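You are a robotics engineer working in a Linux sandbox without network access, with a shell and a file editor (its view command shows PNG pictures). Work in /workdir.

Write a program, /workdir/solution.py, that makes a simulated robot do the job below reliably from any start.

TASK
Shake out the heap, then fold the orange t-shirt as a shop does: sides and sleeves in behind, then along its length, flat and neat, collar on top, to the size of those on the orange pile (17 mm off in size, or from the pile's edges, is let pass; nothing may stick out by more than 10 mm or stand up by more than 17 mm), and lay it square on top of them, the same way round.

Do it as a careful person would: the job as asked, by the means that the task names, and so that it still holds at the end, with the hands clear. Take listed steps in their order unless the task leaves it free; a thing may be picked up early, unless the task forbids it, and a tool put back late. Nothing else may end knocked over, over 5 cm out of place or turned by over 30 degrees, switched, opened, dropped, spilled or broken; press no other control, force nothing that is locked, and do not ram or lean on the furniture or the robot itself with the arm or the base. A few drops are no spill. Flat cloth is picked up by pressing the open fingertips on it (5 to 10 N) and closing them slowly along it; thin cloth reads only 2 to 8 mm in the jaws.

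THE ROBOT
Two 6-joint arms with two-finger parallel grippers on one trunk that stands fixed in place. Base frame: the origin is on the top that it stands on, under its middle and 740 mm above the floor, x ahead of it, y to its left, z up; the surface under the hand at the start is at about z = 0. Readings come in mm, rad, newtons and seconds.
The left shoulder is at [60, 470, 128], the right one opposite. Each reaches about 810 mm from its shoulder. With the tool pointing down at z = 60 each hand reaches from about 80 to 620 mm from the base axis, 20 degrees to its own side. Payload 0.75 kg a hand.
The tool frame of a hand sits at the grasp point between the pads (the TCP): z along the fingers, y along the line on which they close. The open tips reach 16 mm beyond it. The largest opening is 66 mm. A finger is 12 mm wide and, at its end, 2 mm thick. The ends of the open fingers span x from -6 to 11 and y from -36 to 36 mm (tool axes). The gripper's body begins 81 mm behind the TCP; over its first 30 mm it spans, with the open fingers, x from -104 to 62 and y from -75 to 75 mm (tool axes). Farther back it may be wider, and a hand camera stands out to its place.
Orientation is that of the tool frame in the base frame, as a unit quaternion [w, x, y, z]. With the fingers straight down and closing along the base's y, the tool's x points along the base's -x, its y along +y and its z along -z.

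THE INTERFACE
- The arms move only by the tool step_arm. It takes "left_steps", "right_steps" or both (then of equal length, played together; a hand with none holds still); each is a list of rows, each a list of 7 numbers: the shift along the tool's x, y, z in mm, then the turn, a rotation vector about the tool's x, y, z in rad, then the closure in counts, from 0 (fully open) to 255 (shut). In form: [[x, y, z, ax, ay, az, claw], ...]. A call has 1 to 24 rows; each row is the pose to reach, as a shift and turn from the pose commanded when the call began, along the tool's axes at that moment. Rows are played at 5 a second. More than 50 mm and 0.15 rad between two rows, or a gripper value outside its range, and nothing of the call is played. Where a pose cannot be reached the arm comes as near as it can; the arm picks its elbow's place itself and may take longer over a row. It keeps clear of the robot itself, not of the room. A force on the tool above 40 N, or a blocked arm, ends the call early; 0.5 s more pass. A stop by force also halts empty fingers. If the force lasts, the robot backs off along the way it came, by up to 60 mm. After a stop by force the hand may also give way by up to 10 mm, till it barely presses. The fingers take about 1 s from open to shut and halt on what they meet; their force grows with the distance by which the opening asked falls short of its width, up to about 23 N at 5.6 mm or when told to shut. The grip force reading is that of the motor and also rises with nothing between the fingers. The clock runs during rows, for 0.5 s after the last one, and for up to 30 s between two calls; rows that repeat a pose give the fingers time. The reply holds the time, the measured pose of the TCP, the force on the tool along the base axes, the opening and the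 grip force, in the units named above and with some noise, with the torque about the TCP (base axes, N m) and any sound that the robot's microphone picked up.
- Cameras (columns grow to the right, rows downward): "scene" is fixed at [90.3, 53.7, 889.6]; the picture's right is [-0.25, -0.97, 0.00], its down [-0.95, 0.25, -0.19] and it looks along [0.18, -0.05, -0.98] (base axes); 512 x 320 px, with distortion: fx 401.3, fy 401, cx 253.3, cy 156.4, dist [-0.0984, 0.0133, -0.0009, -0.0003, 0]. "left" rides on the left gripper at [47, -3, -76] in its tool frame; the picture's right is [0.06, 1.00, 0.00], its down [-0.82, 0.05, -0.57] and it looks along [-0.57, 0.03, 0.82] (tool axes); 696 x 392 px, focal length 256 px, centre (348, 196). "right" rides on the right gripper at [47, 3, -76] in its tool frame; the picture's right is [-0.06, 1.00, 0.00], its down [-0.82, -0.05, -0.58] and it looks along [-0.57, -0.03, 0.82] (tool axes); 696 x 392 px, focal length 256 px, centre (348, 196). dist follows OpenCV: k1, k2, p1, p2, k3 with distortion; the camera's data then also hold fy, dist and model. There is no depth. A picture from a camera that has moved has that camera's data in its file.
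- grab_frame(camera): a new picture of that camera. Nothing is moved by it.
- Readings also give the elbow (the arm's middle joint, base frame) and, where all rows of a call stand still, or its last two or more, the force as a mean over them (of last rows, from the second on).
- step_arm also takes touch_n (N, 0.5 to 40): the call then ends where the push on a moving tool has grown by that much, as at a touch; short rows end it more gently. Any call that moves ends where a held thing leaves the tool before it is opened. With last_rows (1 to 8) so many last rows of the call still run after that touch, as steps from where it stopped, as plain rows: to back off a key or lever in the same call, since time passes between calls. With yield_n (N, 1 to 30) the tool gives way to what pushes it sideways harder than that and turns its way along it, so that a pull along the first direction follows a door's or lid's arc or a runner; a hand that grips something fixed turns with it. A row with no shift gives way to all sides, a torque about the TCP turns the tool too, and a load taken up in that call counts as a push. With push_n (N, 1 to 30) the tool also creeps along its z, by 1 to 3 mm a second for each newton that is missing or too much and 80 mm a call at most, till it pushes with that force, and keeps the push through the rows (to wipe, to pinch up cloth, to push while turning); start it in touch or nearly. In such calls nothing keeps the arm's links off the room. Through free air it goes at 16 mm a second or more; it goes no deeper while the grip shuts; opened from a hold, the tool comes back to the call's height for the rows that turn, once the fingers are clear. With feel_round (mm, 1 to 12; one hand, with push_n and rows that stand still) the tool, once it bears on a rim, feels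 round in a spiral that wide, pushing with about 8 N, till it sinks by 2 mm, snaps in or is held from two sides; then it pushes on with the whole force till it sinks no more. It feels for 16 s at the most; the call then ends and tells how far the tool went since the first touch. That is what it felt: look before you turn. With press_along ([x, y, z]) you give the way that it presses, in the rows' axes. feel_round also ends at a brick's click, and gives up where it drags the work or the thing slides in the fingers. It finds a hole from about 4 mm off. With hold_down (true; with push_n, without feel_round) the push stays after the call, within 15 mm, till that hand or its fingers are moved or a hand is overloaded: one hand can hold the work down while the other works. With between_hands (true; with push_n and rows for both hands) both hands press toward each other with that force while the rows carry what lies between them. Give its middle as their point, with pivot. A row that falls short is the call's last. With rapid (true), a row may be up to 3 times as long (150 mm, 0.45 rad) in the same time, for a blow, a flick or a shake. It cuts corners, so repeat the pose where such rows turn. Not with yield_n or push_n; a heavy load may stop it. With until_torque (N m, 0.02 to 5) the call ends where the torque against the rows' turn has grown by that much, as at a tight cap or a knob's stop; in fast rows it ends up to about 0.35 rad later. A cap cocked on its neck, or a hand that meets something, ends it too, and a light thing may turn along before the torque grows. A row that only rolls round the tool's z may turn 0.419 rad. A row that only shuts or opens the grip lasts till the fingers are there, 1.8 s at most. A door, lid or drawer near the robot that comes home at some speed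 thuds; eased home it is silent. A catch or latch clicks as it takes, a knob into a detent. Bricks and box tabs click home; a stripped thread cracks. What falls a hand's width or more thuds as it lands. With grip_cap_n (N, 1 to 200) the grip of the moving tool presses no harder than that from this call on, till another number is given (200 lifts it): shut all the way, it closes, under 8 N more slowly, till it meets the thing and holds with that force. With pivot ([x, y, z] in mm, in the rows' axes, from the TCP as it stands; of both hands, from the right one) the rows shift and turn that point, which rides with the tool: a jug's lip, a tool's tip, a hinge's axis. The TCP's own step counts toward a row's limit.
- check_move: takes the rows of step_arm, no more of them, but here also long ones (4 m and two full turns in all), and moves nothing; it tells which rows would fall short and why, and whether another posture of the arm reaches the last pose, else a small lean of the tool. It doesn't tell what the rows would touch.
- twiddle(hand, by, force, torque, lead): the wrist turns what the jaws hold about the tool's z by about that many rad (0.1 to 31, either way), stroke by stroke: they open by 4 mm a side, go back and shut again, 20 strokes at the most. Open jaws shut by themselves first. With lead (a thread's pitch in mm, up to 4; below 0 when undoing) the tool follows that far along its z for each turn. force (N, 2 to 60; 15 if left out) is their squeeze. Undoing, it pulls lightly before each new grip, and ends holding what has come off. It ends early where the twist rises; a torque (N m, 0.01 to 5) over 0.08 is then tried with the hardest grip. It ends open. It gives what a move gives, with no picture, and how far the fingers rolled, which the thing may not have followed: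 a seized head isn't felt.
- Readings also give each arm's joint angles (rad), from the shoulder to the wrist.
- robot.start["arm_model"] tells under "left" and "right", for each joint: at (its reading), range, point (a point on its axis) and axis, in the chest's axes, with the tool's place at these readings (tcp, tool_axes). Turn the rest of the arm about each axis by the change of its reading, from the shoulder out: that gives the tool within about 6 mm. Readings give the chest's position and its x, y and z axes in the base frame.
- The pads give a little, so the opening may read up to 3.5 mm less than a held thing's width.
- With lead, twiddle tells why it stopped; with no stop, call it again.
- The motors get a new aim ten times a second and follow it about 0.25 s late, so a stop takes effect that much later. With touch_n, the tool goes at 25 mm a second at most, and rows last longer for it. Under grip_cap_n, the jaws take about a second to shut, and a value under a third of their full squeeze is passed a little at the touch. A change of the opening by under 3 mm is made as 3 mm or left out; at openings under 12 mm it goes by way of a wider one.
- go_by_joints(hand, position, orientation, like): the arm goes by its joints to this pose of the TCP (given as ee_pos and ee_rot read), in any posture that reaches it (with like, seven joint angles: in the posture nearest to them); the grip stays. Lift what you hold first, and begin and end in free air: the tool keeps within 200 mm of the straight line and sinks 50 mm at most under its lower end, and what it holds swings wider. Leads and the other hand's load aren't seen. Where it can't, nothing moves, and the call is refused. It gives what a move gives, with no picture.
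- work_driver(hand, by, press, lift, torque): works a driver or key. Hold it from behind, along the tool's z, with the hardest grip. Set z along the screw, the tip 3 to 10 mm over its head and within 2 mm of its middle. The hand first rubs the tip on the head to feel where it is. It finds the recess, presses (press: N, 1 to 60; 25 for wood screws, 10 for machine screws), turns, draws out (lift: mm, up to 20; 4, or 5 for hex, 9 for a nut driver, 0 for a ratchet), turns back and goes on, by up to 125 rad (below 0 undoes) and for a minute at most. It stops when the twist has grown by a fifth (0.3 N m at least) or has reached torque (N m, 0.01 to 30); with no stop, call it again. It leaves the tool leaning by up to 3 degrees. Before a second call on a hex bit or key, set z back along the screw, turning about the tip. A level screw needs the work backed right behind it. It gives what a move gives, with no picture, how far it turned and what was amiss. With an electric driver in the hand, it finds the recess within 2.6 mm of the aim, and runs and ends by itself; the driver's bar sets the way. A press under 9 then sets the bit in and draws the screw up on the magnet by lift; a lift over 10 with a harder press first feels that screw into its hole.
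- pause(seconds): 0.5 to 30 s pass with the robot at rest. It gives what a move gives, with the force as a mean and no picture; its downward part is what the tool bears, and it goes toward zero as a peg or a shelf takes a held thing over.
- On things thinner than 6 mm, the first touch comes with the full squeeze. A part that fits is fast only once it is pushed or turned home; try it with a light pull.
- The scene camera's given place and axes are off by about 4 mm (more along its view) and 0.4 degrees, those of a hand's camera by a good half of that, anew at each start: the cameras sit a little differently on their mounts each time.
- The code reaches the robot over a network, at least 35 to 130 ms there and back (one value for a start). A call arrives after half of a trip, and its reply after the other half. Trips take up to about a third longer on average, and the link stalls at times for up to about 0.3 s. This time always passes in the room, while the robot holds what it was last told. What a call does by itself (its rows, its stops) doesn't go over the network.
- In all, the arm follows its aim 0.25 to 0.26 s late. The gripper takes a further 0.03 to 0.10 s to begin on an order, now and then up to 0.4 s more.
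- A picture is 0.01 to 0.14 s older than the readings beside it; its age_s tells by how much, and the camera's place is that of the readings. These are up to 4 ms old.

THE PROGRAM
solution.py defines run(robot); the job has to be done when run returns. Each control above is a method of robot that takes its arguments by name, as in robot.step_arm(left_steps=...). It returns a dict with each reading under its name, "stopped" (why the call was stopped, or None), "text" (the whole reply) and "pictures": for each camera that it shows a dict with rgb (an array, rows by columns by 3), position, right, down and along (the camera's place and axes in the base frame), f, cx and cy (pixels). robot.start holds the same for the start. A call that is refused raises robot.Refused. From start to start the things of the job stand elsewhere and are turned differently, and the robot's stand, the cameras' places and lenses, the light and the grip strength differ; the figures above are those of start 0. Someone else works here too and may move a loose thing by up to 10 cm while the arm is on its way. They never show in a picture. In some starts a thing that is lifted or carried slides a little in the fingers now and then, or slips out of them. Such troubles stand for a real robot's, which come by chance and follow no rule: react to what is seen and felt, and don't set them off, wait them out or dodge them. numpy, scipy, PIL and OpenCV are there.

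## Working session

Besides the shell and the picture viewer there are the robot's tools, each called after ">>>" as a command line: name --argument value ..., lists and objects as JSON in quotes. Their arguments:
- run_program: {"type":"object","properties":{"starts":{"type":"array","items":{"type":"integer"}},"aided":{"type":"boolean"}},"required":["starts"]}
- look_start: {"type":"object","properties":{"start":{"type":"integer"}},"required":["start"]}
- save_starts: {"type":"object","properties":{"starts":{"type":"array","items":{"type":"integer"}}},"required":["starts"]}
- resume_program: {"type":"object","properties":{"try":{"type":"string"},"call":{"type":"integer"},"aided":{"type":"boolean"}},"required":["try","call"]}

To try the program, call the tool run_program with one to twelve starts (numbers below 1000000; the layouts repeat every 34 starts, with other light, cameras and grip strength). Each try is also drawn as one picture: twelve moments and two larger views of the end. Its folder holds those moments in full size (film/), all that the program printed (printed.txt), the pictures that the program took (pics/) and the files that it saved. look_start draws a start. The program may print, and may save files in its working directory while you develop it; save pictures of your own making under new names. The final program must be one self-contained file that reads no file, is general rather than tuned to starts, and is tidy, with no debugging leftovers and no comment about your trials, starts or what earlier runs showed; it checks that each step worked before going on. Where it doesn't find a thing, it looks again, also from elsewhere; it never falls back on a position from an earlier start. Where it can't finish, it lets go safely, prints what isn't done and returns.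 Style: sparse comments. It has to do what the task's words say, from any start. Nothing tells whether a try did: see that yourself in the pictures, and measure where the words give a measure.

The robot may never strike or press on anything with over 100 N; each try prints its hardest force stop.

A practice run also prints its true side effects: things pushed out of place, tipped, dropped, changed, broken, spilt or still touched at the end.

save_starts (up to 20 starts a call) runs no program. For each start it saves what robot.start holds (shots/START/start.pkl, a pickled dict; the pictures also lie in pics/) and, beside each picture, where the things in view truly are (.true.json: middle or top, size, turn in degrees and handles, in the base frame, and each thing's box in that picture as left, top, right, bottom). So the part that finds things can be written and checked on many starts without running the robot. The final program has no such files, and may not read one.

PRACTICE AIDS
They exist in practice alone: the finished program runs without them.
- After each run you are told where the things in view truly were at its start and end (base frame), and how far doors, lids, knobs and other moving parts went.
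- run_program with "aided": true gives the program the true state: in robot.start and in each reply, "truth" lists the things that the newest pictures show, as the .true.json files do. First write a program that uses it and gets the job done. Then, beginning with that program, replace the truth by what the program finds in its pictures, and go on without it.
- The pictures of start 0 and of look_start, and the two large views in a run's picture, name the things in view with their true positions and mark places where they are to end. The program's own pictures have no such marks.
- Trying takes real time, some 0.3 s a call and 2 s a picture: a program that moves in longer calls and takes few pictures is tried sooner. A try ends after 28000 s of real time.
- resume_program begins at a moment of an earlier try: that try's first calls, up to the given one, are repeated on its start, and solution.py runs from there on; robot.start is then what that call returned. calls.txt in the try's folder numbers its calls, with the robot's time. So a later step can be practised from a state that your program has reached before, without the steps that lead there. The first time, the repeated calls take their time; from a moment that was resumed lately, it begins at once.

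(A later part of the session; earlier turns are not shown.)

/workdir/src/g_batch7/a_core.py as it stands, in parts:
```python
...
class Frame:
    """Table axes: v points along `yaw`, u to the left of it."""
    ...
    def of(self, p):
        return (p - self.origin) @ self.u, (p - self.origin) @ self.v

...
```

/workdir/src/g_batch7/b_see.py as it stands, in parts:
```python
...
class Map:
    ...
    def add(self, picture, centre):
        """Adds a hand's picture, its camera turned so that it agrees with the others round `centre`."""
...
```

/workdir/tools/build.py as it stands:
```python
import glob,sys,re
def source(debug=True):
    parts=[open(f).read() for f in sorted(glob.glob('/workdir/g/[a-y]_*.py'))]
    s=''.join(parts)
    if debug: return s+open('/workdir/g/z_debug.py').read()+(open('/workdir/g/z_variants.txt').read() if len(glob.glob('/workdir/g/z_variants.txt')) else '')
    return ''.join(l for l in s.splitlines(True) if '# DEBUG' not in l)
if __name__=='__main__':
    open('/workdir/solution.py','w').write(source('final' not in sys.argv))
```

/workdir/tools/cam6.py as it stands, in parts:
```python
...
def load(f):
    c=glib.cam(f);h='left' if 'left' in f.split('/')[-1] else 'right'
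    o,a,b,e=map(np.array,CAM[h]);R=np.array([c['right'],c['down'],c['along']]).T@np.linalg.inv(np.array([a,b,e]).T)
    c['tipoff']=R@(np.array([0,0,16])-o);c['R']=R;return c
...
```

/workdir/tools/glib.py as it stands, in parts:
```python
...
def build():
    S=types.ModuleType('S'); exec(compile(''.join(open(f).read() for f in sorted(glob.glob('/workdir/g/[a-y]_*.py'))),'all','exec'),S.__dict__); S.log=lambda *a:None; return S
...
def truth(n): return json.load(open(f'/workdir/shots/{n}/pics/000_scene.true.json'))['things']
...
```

View /workdir/view/a.png

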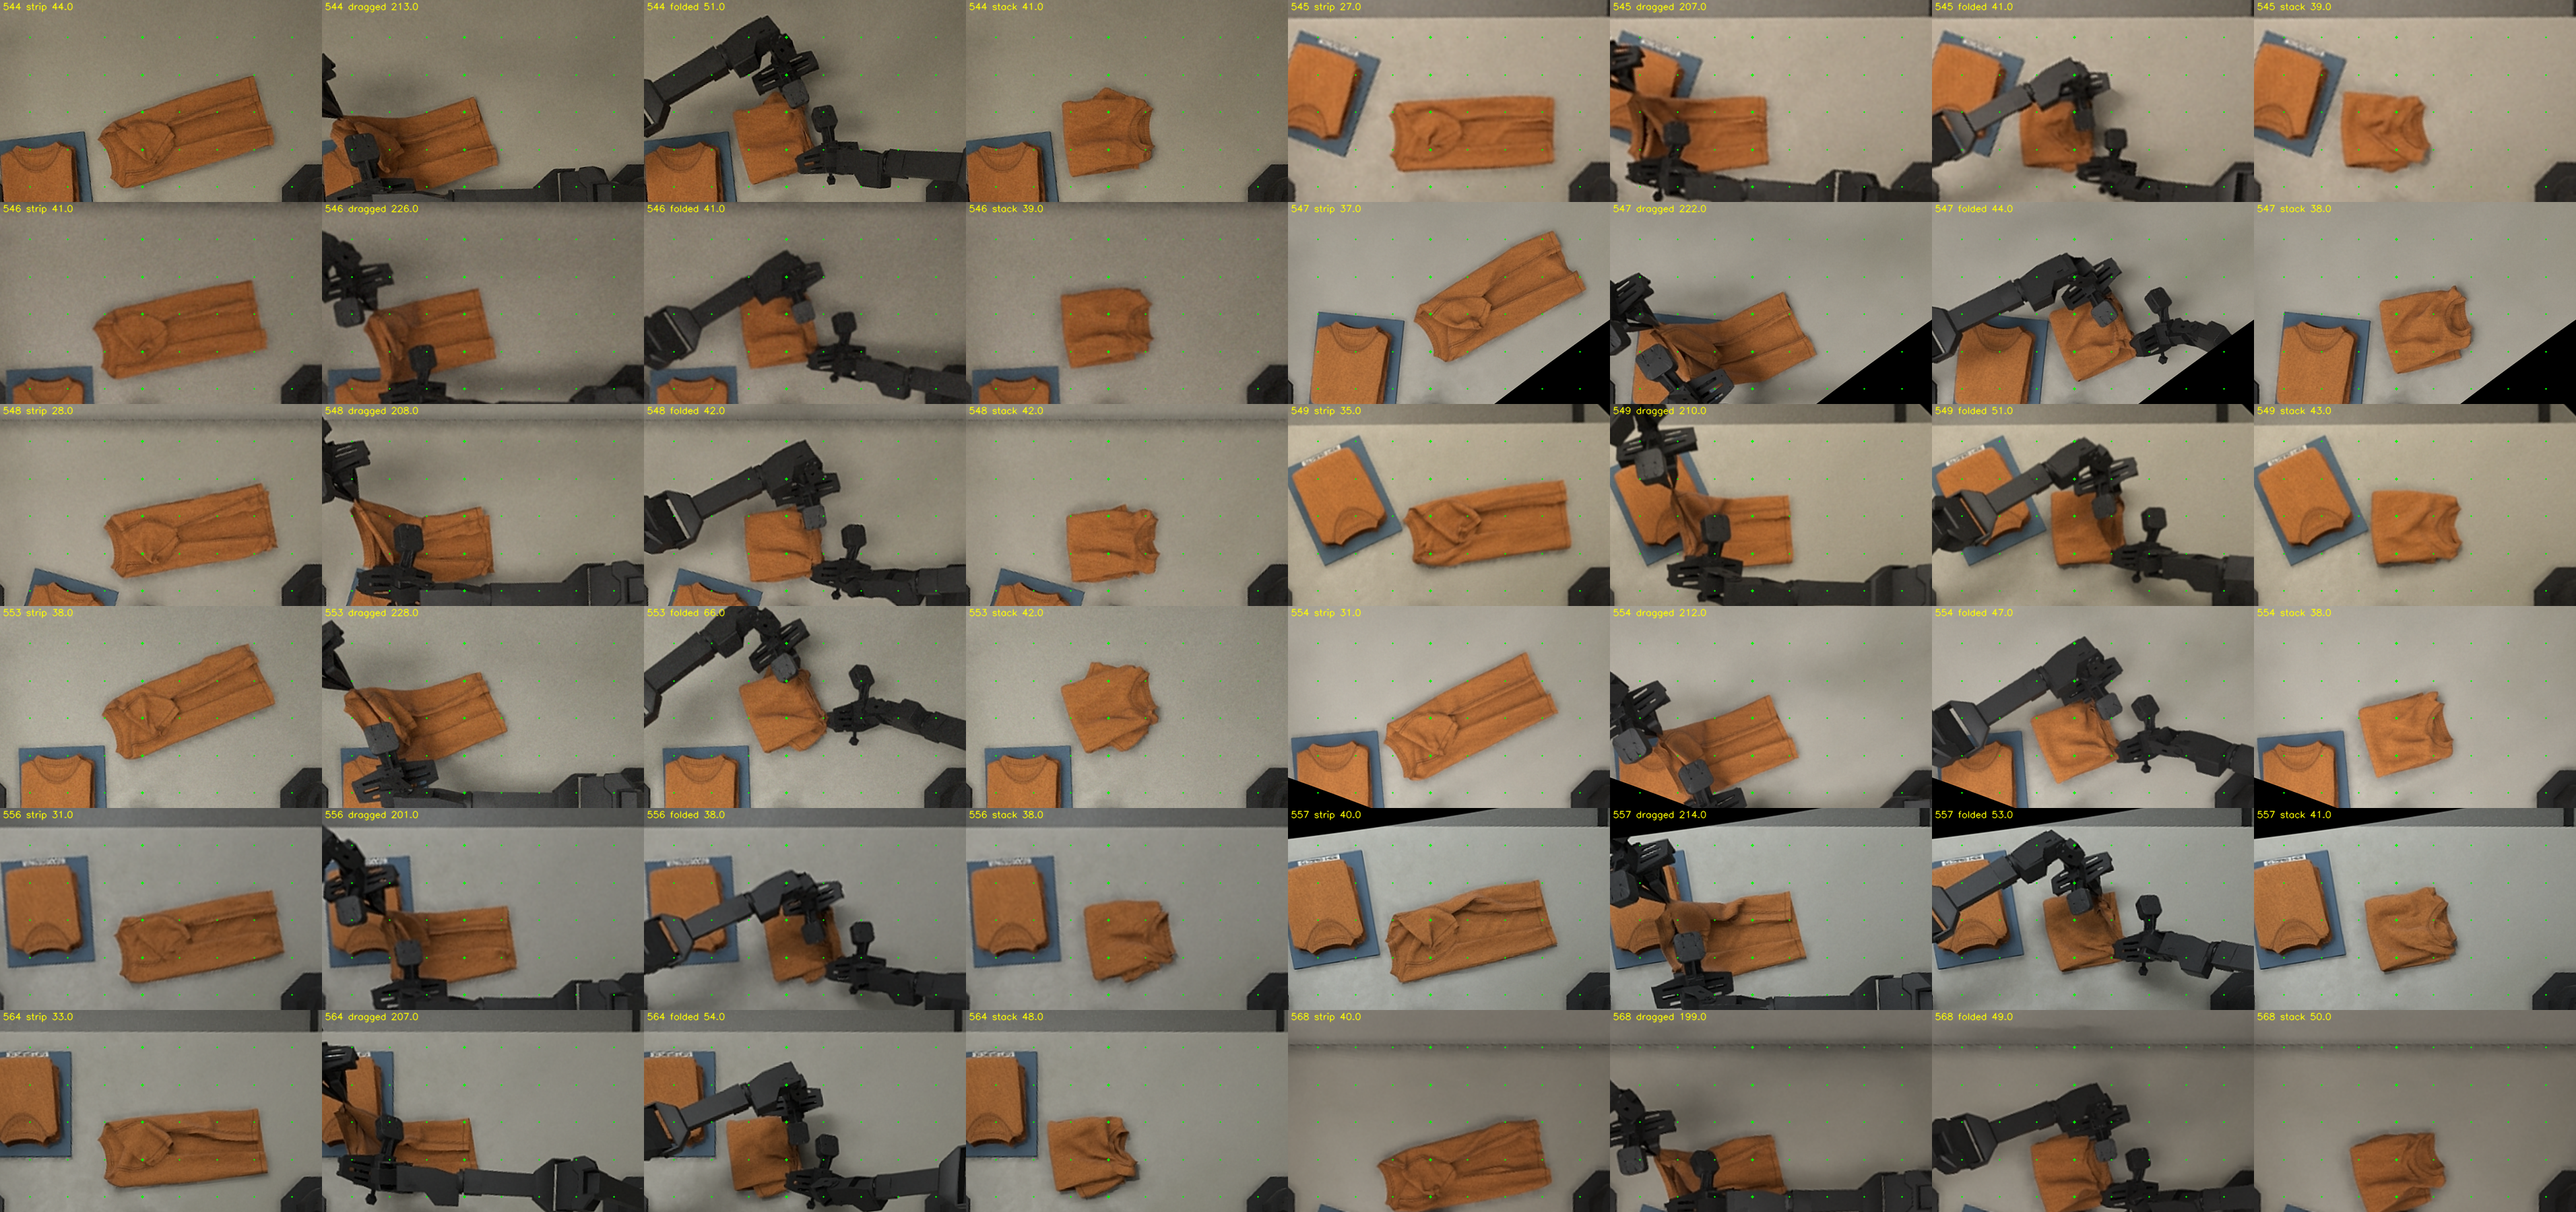

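```bash
cd /workdir && for n in 544 549; do grep -n -A200 "^== folded" runs/029_start$n/log.txt | cut -d- -f2- | sed 's/ r=[0-9]*//' | cut -c1-200 | grep -v "strain" | head -75; echo; done; python3 - <<'E'
import json
t=json.load(open('/workdir/shots/0/pics/000_scene.true.json'))
for x in t['things']: print({k:v for k,v in x.items() if k!='box'})
E
```

```text
164:== folded 11
[t=153.8] 5r  | l [332,-62,28] e[4,7,-18] op 27.7 F[10,-13,1] | r [186,-107,21] e[-1,2,-2] op 27.7 F[1,8,-2]
    truth [[212,-74,4],[293,-60,11],[333,16,10],[165,-1,18],[257,-105,3]] open 0.3 top 41.0
[t=155.0] 3r  | l [332,-62,118] e[0,5,-27] op 27.7 F[0,1,-4] | r [186,-107,111] e[-1,-3,-8] op 27.7 F[0,-1,-5]
    truth [[212,-74,4],[291,-60,11],[332,16,10],[165,0,18],[256,-107,2]] open 0.3 top 41.0
[t=159.8] 19r  | l [300,530,250] e[7,1,-5] op 65.8 F[7,2,3] | r [300,-530,250] e[-1,3,-3] op 66.1 F[1,1,-4]
    truth [[212,-74,4],[291,-60,11],[332,16,10],[165,0,18],[256,-107,2]] open 0.3 top 41.0
[t=163.9] 17r  | l [61,246,362] e[4,2,-3] op 65.8 F[4,-3,4]
    truth [[212,-74,4],[291,-60,11],[332,16,10],[165,0,18],[256,-107,2]] open 0.3 top 41.0
[t=167.8] 15r  | l [300,530,250] e[4,3,-6] op 65.8 F[6,2,5]
    truth [[212,-74,4],[291,-60,11],[332,16,10],[165,0,18],[256,-107,2]] open 0.3 top 41.0
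pile hand [100. 254.] 0.041 scene [ 93. 256.] 0.105 0.98
last stop 0.0 0.66
[t=171.9] 16r  | l [-2,313,74] e[3,-1,1] op 43.7 F[0,-1,4]
    truth [[212,-74,4],[291,-60,11],[332,16,10],[165,0,18],[256,-107,2]] open 0.3 top 41.0
    sight left [ -2. 313.  70.] [20. -8.]
[t=173.3] 3r  | l [-2,312,162] e[5,1,-7] op 43.7 F[0,-1,-6]
    truth [[212,-74,4],[291,-60,11],[332,16,10],[165,0,18],[256,-107,2]] open 0.3 top 41.0
[t=176.6] 13r  | l [300,530,250] e[-1,1,-4] op 65.8 F[-6,-3,-5]
    truth [[212,-74,4],[291,-60,11],[332,16,10],[165,0,18],[256,-107,2]] open 0.3 top 41.0
== stack 13
size 242 202 stray 8 13 [214. 111.] -2.89
[t=184.5] 24r  | l [303,103,32] e[7,-1,10] op 56.3 F[2,-1,3] | r [151,73,32] e[3,2,12] op 55.4 F[1,2,3]
    truth [[212,-74,4],[291,-60,11],[332,16,10],[165,0,18],[256,-107,2]] open 0.3 top 41.0
    align left [6. 4.] rim None
    align right [-3. 10.] rim 0.2
[t=188.7] 17r ['push_n'] | l [296,108,13] e[7,-10,-9] op 6.7 F[1,1,11] | r [140,71,13] e[5,10,-2] op 7.8 F[0,-4,10]
    truth [[211,-70,5],[292,-52,11],[331,24,9],[162,5,17],[261,-96,2]] open 0.27 top 38.0
[t=189.5] 1r  | l [294,102,25] e[2,5,-14] op 6.4 F[0,1,-5] | r [143,77,25] e[2,-2,-14] op 7.6 F[1,0,-1]
    truth [[216,-69,4],[296,-47,11],[330,32,8],[165,1,18],[269,-92,2]] open 0.27 top 42.0
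GRIP left op 6.4 in 23 side 1
GRIP right op 7.6 in 18 side 2
held [[36.0, -77.0], [22.0, 73.0]] sides [  94. -100.]
[t=195.1] 24r  | l [255,362,130] e[6,-1,-4] op 6.2 F[5,-2,1] | r [107,302,130] e[8,1,-9] op 4.8 F[-2,-10,3]
    truth [[230,226,41],[272,274,12],[287,345,43],[160,252,79],[254,207,2]] open 0.21 top 153.0
== towing 14
[t=199.5] 18r  | l [112,347,123] e[4,0,-2] op 6.2 F[0,0,2] | r [76,201,123] e[-1,-1,-20] op 4.5 F[-3,-11,-4]
    truth [[224,232,50],[228,307,41],[167,366,61],[151,198,78],[251,252,13]] open 0.25 top 145.0
== towing 15
[t=201.8] 8r  | l [25,317,80] e[6,0,-3] op 5.9 F[-3,-4,1] | r [18,169,80] e[8,1,-19] op 4.5 F[4,15,4]
    truth [[181,221,58],[174,298,61],[98,341,58],[105,176,67],[216,254,52]] open 0.27 top 105.0
[t=202.8] 2r  | l [19,317,72] e[5,-1,0] op 5.9 F[1,0,5] | r [10,168,88] e[7,1,-26] op 4.5 F[4,15,1]
    truth [[174,219,58],[168,297,61],[92,341,58],[97,175,67],[209,252,52]] open 0.28 top 100.0
== landed 16
[t=204.6] 5r  | r [13,141,101] e[0,0,-29] op 35.6 F[1,16,1]
    truth [[174,219,57],[167,296,61],[92,341,58],[97,175,67],[208,252,52]] open 0.28 top 99.0
[t=205.8] 3r  | r [13,141,191] e[0,1,-34] op 35.6 F[0,-2,-4]
    truth [[174,219,57],[167,296,61],[92,341,58],[97,175,67],[208,252,52]] open 0.28 top 99.0
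[t=207.7] 5r  | l [-10,314,83] e[10,2,-6] op 36.1 F[5,2,-3]
    truth [[174,219,58],[168,296,61],[92,341,58],[96,175,67],[210,250,51]] open 0.3 top 89.0
[t=208.9] 3r  | l [-10,314,173] e[7,3,-11] op 36.1 F[1,-2,-5]
    truth [[174,219,58],[168,296,60],[92,341,58],[96,175,67],[210,250,51]] open 0.3 top 88.0
[t=214.9] 24r  | l [300,503,246] e[2,3,-6] op 65.8 F[-5,-1,-5] | r [322,-508,247] e[4,2,-6] op 66.1 F[7,-2,3]
    truth [[174,219,58],[168,296,60],[92,341,58],[96,175,67],[210,250,51]] open 0.3 top 88.0
[t=215.6] 1r  | l [300,530,250] e[2,2,-7] op 65.8 F[-5,-2,-6] | r [300,-530,250] e[5,1,-7] op 66.1 F[7,-2,4]
    truth [[174,219,58],[168,296,60],[92,341,58],[96,175,67],[210,250,51]] open 0.3 top 88.0
== laid 17
[t=219.8] 17r  | l [61,246,362] e[8,1,-4] op 65.8 F[5,-4,6]
    truth [[174,219,58],[168,296,60],[92,341,58],[96,175,67],[210,250,51]] open 0.3 top 88.0
over [11.  3. 12.  1.]
[t=223.7] 15r  | l [300,530,250] e[6,1,-8] op 65.8 F[6,2,4]
    truth [[174,219,58],[168,296,60],[92,341,58],[96,175,67],[210,250,51]] open 0.3 top 88.0
== end 18

198:== folded 12
[t=192.2] 5r  | l [348,-175,32] e[5,12,0] op 28.6 F[2,-3,1] | r [199,-140,22] e[-2,-1,-5] op 28.3 F[1,7,-2]
    truth [[316,-108,10],[236,-107,5],[304,-58,27],[291,-60,15],[270,-157,2]] open 0.28 top 43.0
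[t=193.4] 3r  | l [346,-170,122] e[2,10,-28] op 28.6 F[6,-10,-2] | r [199,-140,112] e[-4,-7,-8] op 28.3 F[0,0,-5]
    truth [[316,-108,10],[236,-107,5],[304,-58,27],[291,-60,15],[270,-157,2]] open 0.28 top 43.0
[t=198.9] 22r  | l [300,530,250] e[7,15,-8] op 65.9 F[6,2,4] | r [300,-530,250] e[-2,0,-4] op 65.9 F[0,1,-5]
    truth [[316,-108,10],[236,-107,5],[304,-58,27],[291,-60,15],[270,-157,2]] open 0.28 top 43.0
[t=203.0] 17r  | l [362,260,362] e[-1,16,2] op 65.9 F[-3,5,-3]
    truth [[316,-108,10],[236,-107,5],[304,-58,27],[291,-60,15],[270,-157,2]] open 0.28 top 43.0
[t=207.1] 15r  | l [300,530,250] e[4,12,-9] op 65.9 F[6,1,3]
    truth [[316,-108,10],[236,-107,5],[304,-58,27],[291,-60,15],[270,-157,2]] open 0.28 top 43.0
pile hand [344. 220.] -2.759 scene [338. 238.] -2.695 1.0
last stop 0.0 0.66
[t=210.3] 11r  | l [388,336,74] e[6,7,5] op 44.3 F[1,1,3]
    truth [[316,-108,10],[236,-107,5],[304,-58,27],[291,-60,15],[270,-157,2]] open 0.28 top 43.0
    sight left [388. 336.  70.] [ 19. -10.]
[t=211.8] 3r  | l [388,336,166] e[2,8,-17] op 44.3 F[1,0,-4]
    truth [[316,-108,10],[236,-107,5],[304,-58,27],[291,-60,15],[270,-157,2]] open 0.28 top 43.0
[t=214.2] 8r  | l [300,530,250] e[7,11,-13] op 65.9 F[7,2,3]
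    truth [[316,-108,10],[236,-107,5],[304,-58,27],[291,-60,15],[270,-157,2]] open 0.28 top 43.0
== stack 14
size 234 185 stray 5 1 [270.  66.] 3.12
[t=221.6] 22r  | l [203,24,32] e[5,8,4] op 56.3 F[0,-1,4] | r [338,50,32] e[-3,0,5] op 55.4 F[2,2,2]
    truth [[316,-108,10],[236,-107,5],[304,-58,27],[291,-60,15],[270,-157,2]] open 0.28 top 43.0
    align left [ -3. -14.] rim 0.6
    align right [-3.  5.] rim -0.5
[t=226.6] 17r ['push_n'] | l [187,24,13] e[7,1,-3] op 8.2 F[0,1,10] | r [348,41,13] e[-10,12,-6] op 6.7 F[-4,-5,9]
    truth [[317,-99,10],[231,-96,6],[303,-50,25],[292,-51,15],[268,-150,2]] open 0.27 top 38.0
[t=227.4] 1r  | l [189,20,25] e[4,14,-13] op 8.0 F[0,-1,-3] | r [343,47,25] e[-7,-2,-13] op 6.5 F[-5,-5,-1]
    truth [[307,-102,10],[223,-92,6],[296,-52,26],[285,-52,15],[254,-149,2]] open 0.26 top 40.0
GRIP left op 8.0 in 18 side 1
GRIP right op 6.5 in 21 side -7
held [[28.0, 72.0], [17.0, -71.0]] sides [ 97. -93.]
[t=233.4] 24r  | l [41,140,130] e[5,10,-8] op 7.8 F[-2,-6,0] | r [172,226,130] e[-4,-4,-7] op 6.1 F[-4,-14,-2]
    truth [[196,132,9],[120,107,5],[172,156,39],[160,164,31],[169,54,2]] open 0.21 top 154.0
[t=236.3] 11r  | l [149,259,130] e[3,11,-3] op 7.8 F[4,-6,1] | r [289,229,130] e[-8,0,-5] op 6.1 F[-5,-9,1]
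    truth [[213,154,10],[146,208,5],[215,183,46],[212,200,38],[143,130,2]] open 0.22 top 153.0
== towing 15
[t=238.6] 7r  | l [288,293,130] e[-1,11,-2] op 7.8 F[-5,0,-3] | r [377,193,130] e[-14,2,-27] op 6.1 F[-4,-3,-3]
    truth [[237,156,38],[207,242,27],[259,178,73],[260,196,65],[188,178,2]] open 0.25 top 157.0
== towing 16
[t=241.3] 9r  | l [400,331,80] e[-1,8,-4] op 7.8 F[-7,1,-1] | r [474,222,80] e[-7,0,-5] op 5.0 F[-8,-5,6]
    TIGHT right -4 row 8 [[474.0, 222.0, 80.0]]
    truth [[335,169,60],[287,254,57],[363,201,72],[361,216,63],[263,183,51]] open 0.3 top 106.0
[t=242.4] 3r  | l [402,323,73] e[-1,13,0] op 7.8 F[-6,2,0] | r [482,221,74] e[-10,1,11] op 5.0 F[-17,-14,4]
    TIGHT right -20 row 1 [[480.0, 221.0, 76.0]]
    ! right hand out of reach, approached as far as the arm can: row 2 (row 2: joint 2 at its end (1 is at the shoulder); short by 2.0 mm and 0.052 rad)
    truth [[343,169,59],[294,253,56],[370,200,72],[369,216,63],[270,181,51]] open 0.29 top 103.0
[t=244.3] 6r  | l [401,320,70] e[1,11,-1] op 7.8 F[-4,1,2] | r [474,222,69] e[-2,-1,5] op 5.0 F[-4,-6,5]
    TIGHT right -9 row 5 [[474.0, 222.0, 69.0]]
    ! right hand out of reach, approached as far as the arm can: row 6 (row 6: joint 2 at its end (1 is at the shoulder); short by 4.0 mm and 0.105 rad)
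    truth [[346,168,59],[297,251,57],[374,199,72],[373,215,63],[274,180,51]] open 0.29 top 100.0
== landed 17
[t=246.8] 5r  | r [482,195,88] e[1,-5,-41] op 36.1 F[12,12,-4]
    TIGHT right -3 row 0 [[471.0, 222.0, 76.0]]
    truth [[347,167,60],[298,251,57],[375,196,71],[374,213,63],[276,178,51]] open 0.3 top 100.0
[t=248.1] 3r  | r [450,145,178] e[5,0,-41] op 36.1 F[9,10,0]
    truth [[347,167,60],[297,251,56],[374,197,72],[373,213,63],[276,178,51]] open 0.3 top 100.0
[t=250.1] 5r  | l [427,332,82] e[0,8,-1] op 35.7 F[-8,1,-1]
    truth [[347,167,60],[297,251,56],[374,197,72],[373,213,63],[276,178,51]] open 0.31 top 83.0
[t=251.4] 3r  | l [427,332,172] e[-1,10,-16] op 35.7 F[0,0,-4]
    truth [[347,167,60],[297,251,56],[374,197,72],[373,213,63],[276,178,51]] open 0.32 top 83.0
[t=256.8] 22r  | l [300,530,250] e[7,13,-11] op 65.9 F[6,1,2] | r [300,-530,250] e[9,0,-4] op 65.9 F[5,-1,3]
    truth [[347,167,60],[297,251,56],[374,197,72],[373,213,63],[276,178,51]] open 0.32 top 83.0
== laid 18
[t=261.1] 17r  | l [362,260,362] e[-1,14,-2] op 65.9 F[-4,5,-5]
    truth [[347,167,60],[297,251,56],[374,197,72],[373,213,63],[276,178,51]] open 0.32 top 83.0
over [ 15. -12.   5.  26.]
[t=265.0] 15r  | l [300,530,250] e[3,13,-9] op 65.9 F[6,2,3]
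    truth [[347,167,60],[297,251,56],[374,197,72],[373,213,63],[276,178,51]] open 0.32 top 83.0
== end 19

{'name': 'orange t-shirt', 'centre': [296.0, 54.0, 32.0], 'corners': [[183.0, 58.0, 4.0], [388.0, -34.0, 9.0], [405.0, 55.0, 2.0], [190.0, 115.0, 3.0]], 'top_z': 111.0, 'own_corners': [[225.0, 17.0, 1.0], [288.0, 54.0, 1.0], [382.0, -17.0, 1.0], [214.0, 101.0, 1.0]], 'lies_open': 0.21, 'neck': [382.0, 68.0, 5.0]}
{'name': 'folded orange t-shirt', 'centre': [99.0, -257.0, 39.0], 'size': [189.0, 229.0, 21.0], 'yaw': -95.0, 'tilt': 0, 'foot_top_z': [29.0, 50.0]}
{'name': 'folded orange t-shirt', 'centre': [109.0, -259.0, 18.0], 'size': [189.0, 229.0, 21.0], 'yaw': -98.0, 'tilt': 0, 'foot_top_z': [6.0, 30.0]}
{'name': 'shirt board', 'centre': [96.0, -252.0, 4.0], 'size': [230.0, 280.0, 8.0], 'yaw': -97.0, 'tilt': 0, 'foot_top_z': [0.0, 8.0]}
```

```bash
cd /workdir && grep -n -A200 "^== folded" runs/029_start568/log.txt | cut -d- -f2- | sed 's/ r=[0-9]*//' | cut -c1-260 | head -60; cat tools/fake3.py | head -120
```

```text
173:== folded 11
[t=165.4] 5r  | l [253,-92,25] e[2,5,-2] op 27.8 F[-5,11,-1] | r [121,-100,23] e[-2,-6,1] op 28.3 F[-2,6,-1]
    truth [[127,-71,4],[230,-40,5],[208,21,18],[202,-14,26],[204,-88,23]] open 0.28 top 50.0
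[t=166.6] 3r  | l [253,-92,115] e[1,4,-27] op 27.8 F[-1,0,-4] | r [121,-100,113] e[-1,-7,-4] op 28.3 F[2,-1,-4]
    truth [[127,-71,4],[232,-40,6],[209,21,17],[203,-15,26],[208,-95,2]] open 0.29 top 50.0
[t=172.2] 23r  | l [300,530,250] e[5,1,1] op 65.5 F[5,2,3] | r [300,-530,250] e[-2,-3,0] op 66.0 F[0,0,-5]
    truth [[127,-71,4],[232,-40,6],[209,21,17],[203,-15,26],[208,-95,2]] open 0.29 top 50.0
    strain 2
[t=177.6] 23r  | l [-119,239,362] e[0,-5,-3] op 65.5 F[1,-6,4]
    truth [[127,-71,4],[232,-40,6],[209,21,17],[203,-15,26],[208,-95,2]] open 0.29 top 50.0
[t=182.6] 21r  | l [300,530,250] e[3,-1,2] op 65.5 F[4,0,4]
    truth [[127,-71,4],[232,-40,6],[209,21,17],[203,-15,26],[208,-95,2]] open 0.29 top 50.0
pile hand [-104.  250.] -0.327 scene [-88. 232.] -0.323 1.0
last stop 90.0 0.66
    strain 0
[t=188.3] 24r  | l [-151,323,74] e[3,0,2] op 44.4 F[0,0,4]
    truth [[127,-71,4],[232,-40,6],[209,21,17],[203,-15,26],[208,-95,2]] open 0.29 top 50.0
    sight left [-151.  323.   70.] [-8. 10.]
[t=189.7] 3r  | l [-151,323,163] e[3,1,-9] op 44.4 F[1,-2,-4]
    truth [[127,-71,4],[232,-40,6],[209,21,17],[203,-15,26],[208,-95,2]] open 0.29 top 50.0
[t=194.6] 21r  | l [300,530,250] e[-1,-2,4] op 66.0 F[-5,-1,-5]
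    truth [[127,-71,4],[232,-40,6],[209,21,17],[203,-15,26],[208,-95,2]] open 0.29 top 50.0
== stack 13
size 231 198 stray 5 5 [143. 106.] -2.96
tow run 130 lead 30 via [ 0 75] axle 160.0 lag 0 cost 58 strain 24
    strain 68
[t=202.1] 24r  | l [199,110,52] e[3,2,40] op 55.4 F[1,0,3] | r [58,84,52] e[-2,-5,54] op 55.7 F[0,1,4]
    TIGHT right -11 row 23 [[58.0, 84.0, 52.0]]
    ! left hand out of reach, approached as far as the arm can: row 23 (row 23: the arm would meet the robot's body; short by 13.0 mm and 0.035 rad)
    truth [[127,-71,4],[232,-40,6],[209,21,17],[203,-15,26],[208,-95,2]] open 0.29 top 50.0
[t=202.8] 3r  | l [199,110,32] e[3,2,43] op 55.4 F[2,-2,3] | r [58,84,32] e[-3,-4,73] op 55.7 F[1,1,4]
    TIGHT right -15 row 2 [[58.0, 84.0, 32.0]]
    ! left hand out of reach, approached as far as the arm can: row 1 (row 1: the arm would meet the robot's body; short by 26.0 mm and 0.07 rad)
    truth [[127,-71,4],[232,-40,6],[209,21,17],[203,-15,26],[208,-95,2]] open 0.29 top 50.0
[t=203.6] 2r  | l [199,110,32] e[3,2,26] op 55.4 F[1,0,3] | r [58,84,32] e[-3,-5,73] op 55.7 F[1,1,3]
    TIGHT right -15 row 1 [[58.0, 84.0, 32.0]]
    ! left hand out of reach, approached as far as the arm can: row 1 (row 1: the arm would meet the robot's body; short by 36.0 mm and 0.07 rad)
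    truth [[127,-71,4],[232,-40,6],[209,21,17],[203,-15,26],[208,-95,2]] open 0.29 top 50.0
TROUBLE an arm did not get where it should
[t=204.8] 3r  | l [199,110,51] e[2,2,6] op 66.0 F[0,-1,2] | r [56,79,105] e[0,0,-1] op 65.5 F[-1,-2,1]
    truth [[127,-71,4],[232,-40,6],[209,21,17],[203,-15,26],[208,-95,2]] open 0.29 top 50.0
[t=206.0] 3r  | l [199,110,141] e[1,2,-10] op 66.0 F[0,0,-4] | r [56,79,195] e[0,-1,-25] op 65.5 F[0,0,-5]
    truth [[127,-71,4],[232,-40,6],[209,21,17],[203,-15,26],[208,-95,2]] open 0.29 top 50.0
[t=211.3] 22r  | l [300,530,250] e[3,-1,-1] op 66.0 F[0,0,-4] | r [300,-530,250] e[3,1,-10] op 65.5 F[5,-2,2]
    truth [[127,-71,4],[232,-40,6],[209,21,17],[203,-15,26],[208,-95,2]] open 0.29 top 50.0
== heap 14
# kinematic stand-in with drawn pictures, to catch crashes and unreachable poses before a real try
import sys,pickle,json,numpy as np,os,cv2,types,time,traceback,io,contextlib
sys.path.insert(0,'/workdir/tools')
from scipy.spatial.transform import Rotation as Ro
import build,glib
CAM={'left':([47,-3,-76],[.06,1,0],[-.82,.05,-.57],[-.57,.03,.82]),'right':([47,3,-76],[-.06,1,0],[-.82,-.05,-.58],[-.57,-.03,.82])}
PILES={2:(20,-252,-3),8:(-40,-235,0),23:(-40,-250,0),24:(-96,-222,18),25:(-85,-200,0),26:(33,-202,-6),27:(-70,-235,-5)}
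OR=(190,110,55)
class Fake:
    class Refused(Exception):pass
    def __init__(s,n,S):
        s.S=S;s.start=pickle.load(open(f'/workdir/shots/{n}/start.pkl','rb'));T=glib.truth(n)
        s.r=dict(s.start);s.t=0;s.c={};s.path=[];s.cloth=[];s.hook=None;s.cpu=0
        for h in('left','right'):
            w,x,y,z=s.r[h+'_ee_rot'];s.c[h]=(np.array(s.r[h+'_ee_pos']),Ro.from_quat([x,y,z,w]).as_matrix())
        p=[t for t in T if t['name'].startswith('folded') and t['centre'][2]>30]
        x,y,a=(*p[0]['centre'][:2],p[0]['yaw']+90) if p else PILES[n%34]
        s.pile=S.Frame((x,y),np.radians(a))
        s.limit,s.wall=S.find_limit(S.Picture(glib.cam(f'/workdir/shots/{n}/pics/000_scene.png')))
        K=np.array(T[0]['own_corners'])[2:,:2];c=K.mean(0);d=(K[0]-c)*1.04;e=S.left_of(d)*.75
        s.cloth=[np.array([c+d,c+.5*d+.7*e,c+e,c-.5*d+.7*e,c-d,c-.5*d-.7*e,c-e,c+.5*d-.7*e])];s.lines=[]
    def step_arm(s,left_steps=None,right_steps=None,**o):
        r=dict(s.r);r['text']='';n=0;r['stopped']=None
        json.dumps([left_steps,right_steps,o])
        for h,st in(('left',left_steps),('right',right_steps)):
            if not st:continue
            n=len(st);assert n<=24
            p,R=s.c[h];pp,pR=p,R;k=3 if o.get('rapid') else 1
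            for row in st:
                q=p+R@row[:3];Q=R@Ro.from_rotvec(row[3:6]).as_matrix()
                assert np.linalg.norm(q-pp)<=50*k and Ro.from_matrix(pR.T@Q).magnitude()<=.15*k and 0<=row[6]<=255
                pp,pR=q,Q
            floor=50 if s.S.depth_in((q+16*Q[:,2])[:2],s.pile.origin,s.pile.yaw,(229,189))>0 else 0
            if 'push_n' in o:
                way=Q@o.get('press_along',np.array([0,0,1.]));q=q+way*(floor+16*-Q[2,2]-9-q[2])/way[2]
            s.c[h]=(q,Q);w=max(3,66*(1-row[6]/255));low=q[2]+16*Q[2,2]-w/2*abs(Q[2,1])+3-floor
            x,y,z,ww=Ro.from_matrix(Q).as_quat();r[h+'_ee_pos']=np.round(q+[0,0,3-min(low,0)],1).tolist();r[h+'_ee_rot']=[ww,x,y,z];r[h+'_opening']=round(w,1)
            r[h+'_force']=[0,0,3.5-min(low,0)]
        s.t+=n*.2+.6;r['time']=s.t;r['text']='time';s.r=r;return r
    def grab_frame(s,camera):
        t0=time.process_time()
        if s.hook:s.hook(camera)
        s.t+=.12;c=dict(s.start['pictures'][camera]);S=s.S
        if camera!='scene':
            Q=s.c[camera][1];o,a,b,d=map(np.array,CAM[camera]);c.update(position=np.array(s.r[camera+'_ee_pos'])+Q@o,right=Q@a,down=Q@b,along=Q@d)
        H,W=c['rgb'].shape[:2];uv=np.stack(np.meshgrid(np.arange(W),np.arange(H)),-1).reshape(-1,1,2).astype(float)
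        K=np.array([[c['f'],0,c['cx']],[0,c.get('fy',c['f']),c['cy']],[0,0,1]])
        nn=cv2.undistortPoints(uv,K,None if c.get('dist') is None else np.array(c['dist'],float)).reshape(H,W,2)
        D=nn[...,:1]*np.array(c['right'])+nn[...,1:]*np.array(c['down'])+np.array(c['along']);e=np.array(c['position'])
        on=lambda z:(e+D*((z-e[2])/np.minimum(D[...,2],-1e-3))[...,None])[...,:2]
        im=np.zeros((H,W,3),np.uint8);im[:]=(140,138,128);P=on(0)
        im[P[...,0]>s.limit-(6 if s.wall else 0)]=(100,99,92)
        if s.wall: im[P[...,0]>s.limit+6]=(135,133,124)
        im[S.depth_in(on(8),s.pile.origin,s.pile.yaw,S.BOARD)>0]=(60,90,125)
        m=np.zeros((2000,2000),np.uint8)
        for poly in s.cloth: cv2.fillPoly(m,[np.round(poly+1000).astype(np.int32)],255)
        for l in s.lines: cv2.polylines(m,[np.round(l+1000).astype(np.int32)],False,160,4)
        m=cv2.remap(m,np.clip(on(5)+1000,0,1999).astype(np.float32),None,cv2.INTER_LINEAR)
        im[m>100]=(np.array(OR)*(m[m>100,None]/255)).astype(np.uint8)
        for z in (19,30,41): im[S.depth_in(on(z),s.pile.origin,s.pile.yaw,S.PILE)>0]=OR
        P=on(50);im[(abs(S.norm(P-s.pile.at(0,115))-55)<3)&(S.depth_in(P,s.pile.origin,s.pile.yaw,S.PILE)>0)]=(150,85,42)
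        c['rgb']=im;s.cpu+=time.process_time()-t0
        return {'pictures':{camera:c}}
def plot(S,f,n):
    j=S.JOB[0];im=np.full((290,400,3),255,np.uint8)
    px=lambda P:np.round(np.stack([(600-P[...,1])/3,(660-P[...,0])/3],-1)).astype(np.int32)
    def poly(F,P,c,t=1): cv2.polylines(im,[px(F.at(*np.array(P,float).T))],True,c,t,cv2.LINE_AA)
    box=lambda a,b:[(-a,-b),(a,-b),(a,b),(-a,b)]
    for p,r in(((0,0),45),((60,470),90),((60,-470),90),((60,470),65),((60,-470),65)): cv2.circle(im,tuple(map(int,px(np.array(p)))),r//3,(0,0,0),1)
    y=int((660-j.room.limit)/3);cv2.line(im,(0,y),(400,y),(0,0,0),3 if j.room.wall else 1)
    poly(j.room.pile,box(115,140),(200,100,0));poly(j.room.pile,box(94,114),(0,100,255),2)
    half=np.array([S.HEM,S.ARMPIT,S.CUFF_LOW,S.CUFF,S.SEAM,S.COLLAR,S.NAPE]);whole=np.r_[half,half[::-1]*[1,-1]]
    poly(j.spread_at,whole,(0,170,0));poly(j.folded_at,whole.clip((0,-92),999),(0,0,220))
    if len(S.JOB)>2:
        F,home,run,via,lead,axle=S.JOB[-1];R=[(0,-93),(0,93),(215,93),(215,-93)];poly(F,R,(200,0,200),2)
        Gs=S.spaced(S.route(F,home.moved(run),via,lead,axle));P=[F.origin]+[G.origin for G in Gs]+[home.origin]
        for G in Gs[::-5]: poly(G,R,(220,170,220))
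        cv2.polylines(im,[px(np.array(P))],False,(120,0,120),1,cv2.LINE_AA)
    cv2.putText(im,str(n),(5,20),0,.7,(0,0,0),2);cv2.rectangle(im,(0,0),(399,289),(128,128,128));cv2.imwrite('plan.png',im)
def dry(n):
    d=f'/tmp/fk/{n}';os.makedirs(d,exist_ok=True);os.chdir(d)
    for f in('log.txt','data.jsonl'):open(f,'w').close()
    S=types.ModuleType('S');exec(compile(build.source(),'all','exec'),S.__dict__);S.VAR['rounds']=1;S.VAR['cap']=999
    f=Fake(n,S);J=S.Job
    half=np.array([S.HEM,S.ARMPIT,S.CUFF_LOW,S.CUFF,S.SEAM,S.COLLAR,S.NAPE]);whole=np.r_[half,half[::-1]*[1,-1]]
    def draw(job,F,P,lines=()):
        f.cloth=[F.at(*np.array(P,float).T)*job.flip[:2]];f.lines=[F.at(*np.array(l).T)*job.flip[:2] for l in lines]
    def after(name,fn):
        old=getattr(J,name)
        def new(job,*a):
            r=old(job,*a);fn(job,r);return r
        setattr(J,name,new)
    after('shake_out',lambda j,r:draw(j,j.shaken_at,[(150,54),(-155,54),(-155,200),(-230,280),(230,280),(150,200)]))
    after('spread',lambda j,r:draw(j,j.spread_at,whole))
    after('turn_over',lambda j,r:draw(j,j.folded_at,whole.clip((0,-92),999)))
    def strip(j,r):
        draw(j,j.folded_at,whole.clip((0,-92),(999,92)))
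        def hook(cam):
            if cam=='scene' and j.holding:
                F=j.folded_at;drag=F.of(j.cmd['left'].tip[:2])[0]-293
                draw(j,S.Frame(F.at(drag,0),F.yaw),whole.clip((0,-92),(250,92)));f.drag=drag;f.hook=None
        f.hook=hook
    after('second_fold',strip)
    def stack(j,F): draw(j,F.moved(-197),whole.clip((197,-92),(999,92)))
    after('third_fold',lambda j,r:stack(j,r.moved(-116)))
    after('tow',lambda j,r:stack(j,j.place(226)))
    t=time.process_time();out=io.StringIO()
    try:
        with contextlib.redirect_stdout(out): S.run(f)
    except Exception: out.write(traceback.format_exc()[-700:])
    try: plot(S,f,n)
    except Exception as e: out.write(repr(e))
    L=open('log.txt').read().split('\n');tg='';res=[]
    for l in L:
        if l.startswith('=='):tg=l[3:].rsplit(' ',1)[0]
        if 'TIGHT' in l and tg and int(l.split()[2])<-3: res.append(tg+':'+l[9:])
    pl=' '.join(l.strip()[6:].replace('cost ','c') for l in L if 'place' in l)
    return f"{n} t={f.t:.0f} cpu={time.process_time()-t-f.cpu:.1f} lim {f.limit:.0f} pile {f.pile.origin.round()} {pl} {[l for l in L if l.startswith(('size','order','tow','over','    hidden'))]} strains {[int(l.split()[-1]) for l in L if 'strain' in l]}\n"+''.join('      '+r+'\n' for r in res)+out.getvalue()
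if __name__=='__main__':
    from multiprocessing import Pool
```

```bash
cd /workdir && python3 - <<'E'
import sys; sys.path.insert(0,'tools')
import glib,numpy as np
S=glib.build()
seen=set();D=[]
for n in glib.SHOTS:
    T=glib.truth(n);b=[t for t in T if t['name']=='shirt board'];p=[t for t in T if t['name'].startswith('folded')]
    if b and len(p)==2:
        B=S.Frame(b[0]['centre'][:2],np.radians(b[0]['yaw']+90))
        seen.add((tuple(b[0]['size']),tuple(p[0]['size'])))
        D.append([*B.of(np.array(p[0]['centre'][:2])),p[0]['yaw']-b[0]['yaw'],*B.of(np.array(p[1]['centre'][:2])),p[1]['yaw']-b[0]['yaw']])
D=np.array(D);print(seen,len(D));print(D.mean(0).round(1),D.std(0).round(1),abs(D).max(0).round(1))
E
ls runs/029_start544/pics | grep png | tail -22; cat tools/mont.py
```

```text
{((230.0, 280.0, 8.0), (189.0, 229.0, 21.0))} 79
[-4.7  3.   1.2 -0.6 13.4 -1.2] [0.4 0.5 0.4 3.6 1.9 0.4] [ 5.3  3.8  2.   6.3 16.2  2. ]
092_right.png
093_left.png
097_right.png
098_left.png
100_scene.png
103_scene.png
109_right.png
111_scene.png
113_right.png
116_scene.png
118_right.png
119_left.png
123_right.png
124_left.png
126_scene.png
128_scene.png
131_scene.png
132_right.png
133_left.png
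141_scene.png
143_right.png
145_scene.png
import cv2,numpy as np,sys
def mont(ims,cols,out,labels=None,scale=1):
    ims=[cv2.resize(i,None,fx=scale,fy=scale,interpolation=cv2.INTER_AREA if scale<1 else cv2.INTER_CUBIC) if scale!=1 else i.copy() for i in ims]
    h=max(i.shape[0] for i in ims);w=max(i.shape[1] for i in ims)
    rows=(len(ims)+cols-1)//cols
    M=np.zeros((rows*h,cols*w,3),np.uint8)
    for k,i in enumerate(ims):
        if labels: cv2.putText(i,str(labels[k]),(4,14),0,0.45,(0,255,255),1,cv2.LINE_AA)
        M[k//cols*h:k//cols*h+i.shape[0],k%cols*w:k%cols*w+i.shape[1]]=i
    cv2.imwrite(out,M)
if __name__=='__main__':
    out=sys.argv[1];cols=int(sys.argv[2]);sc=float(sys.argv[3]);fs=sys.argv[4:]
    mont([cv2.imread(f) for f in fs],cols,out,['/'.join(f.split('/')[-3:]).replace('pics/','') for f in fs],sc)
```

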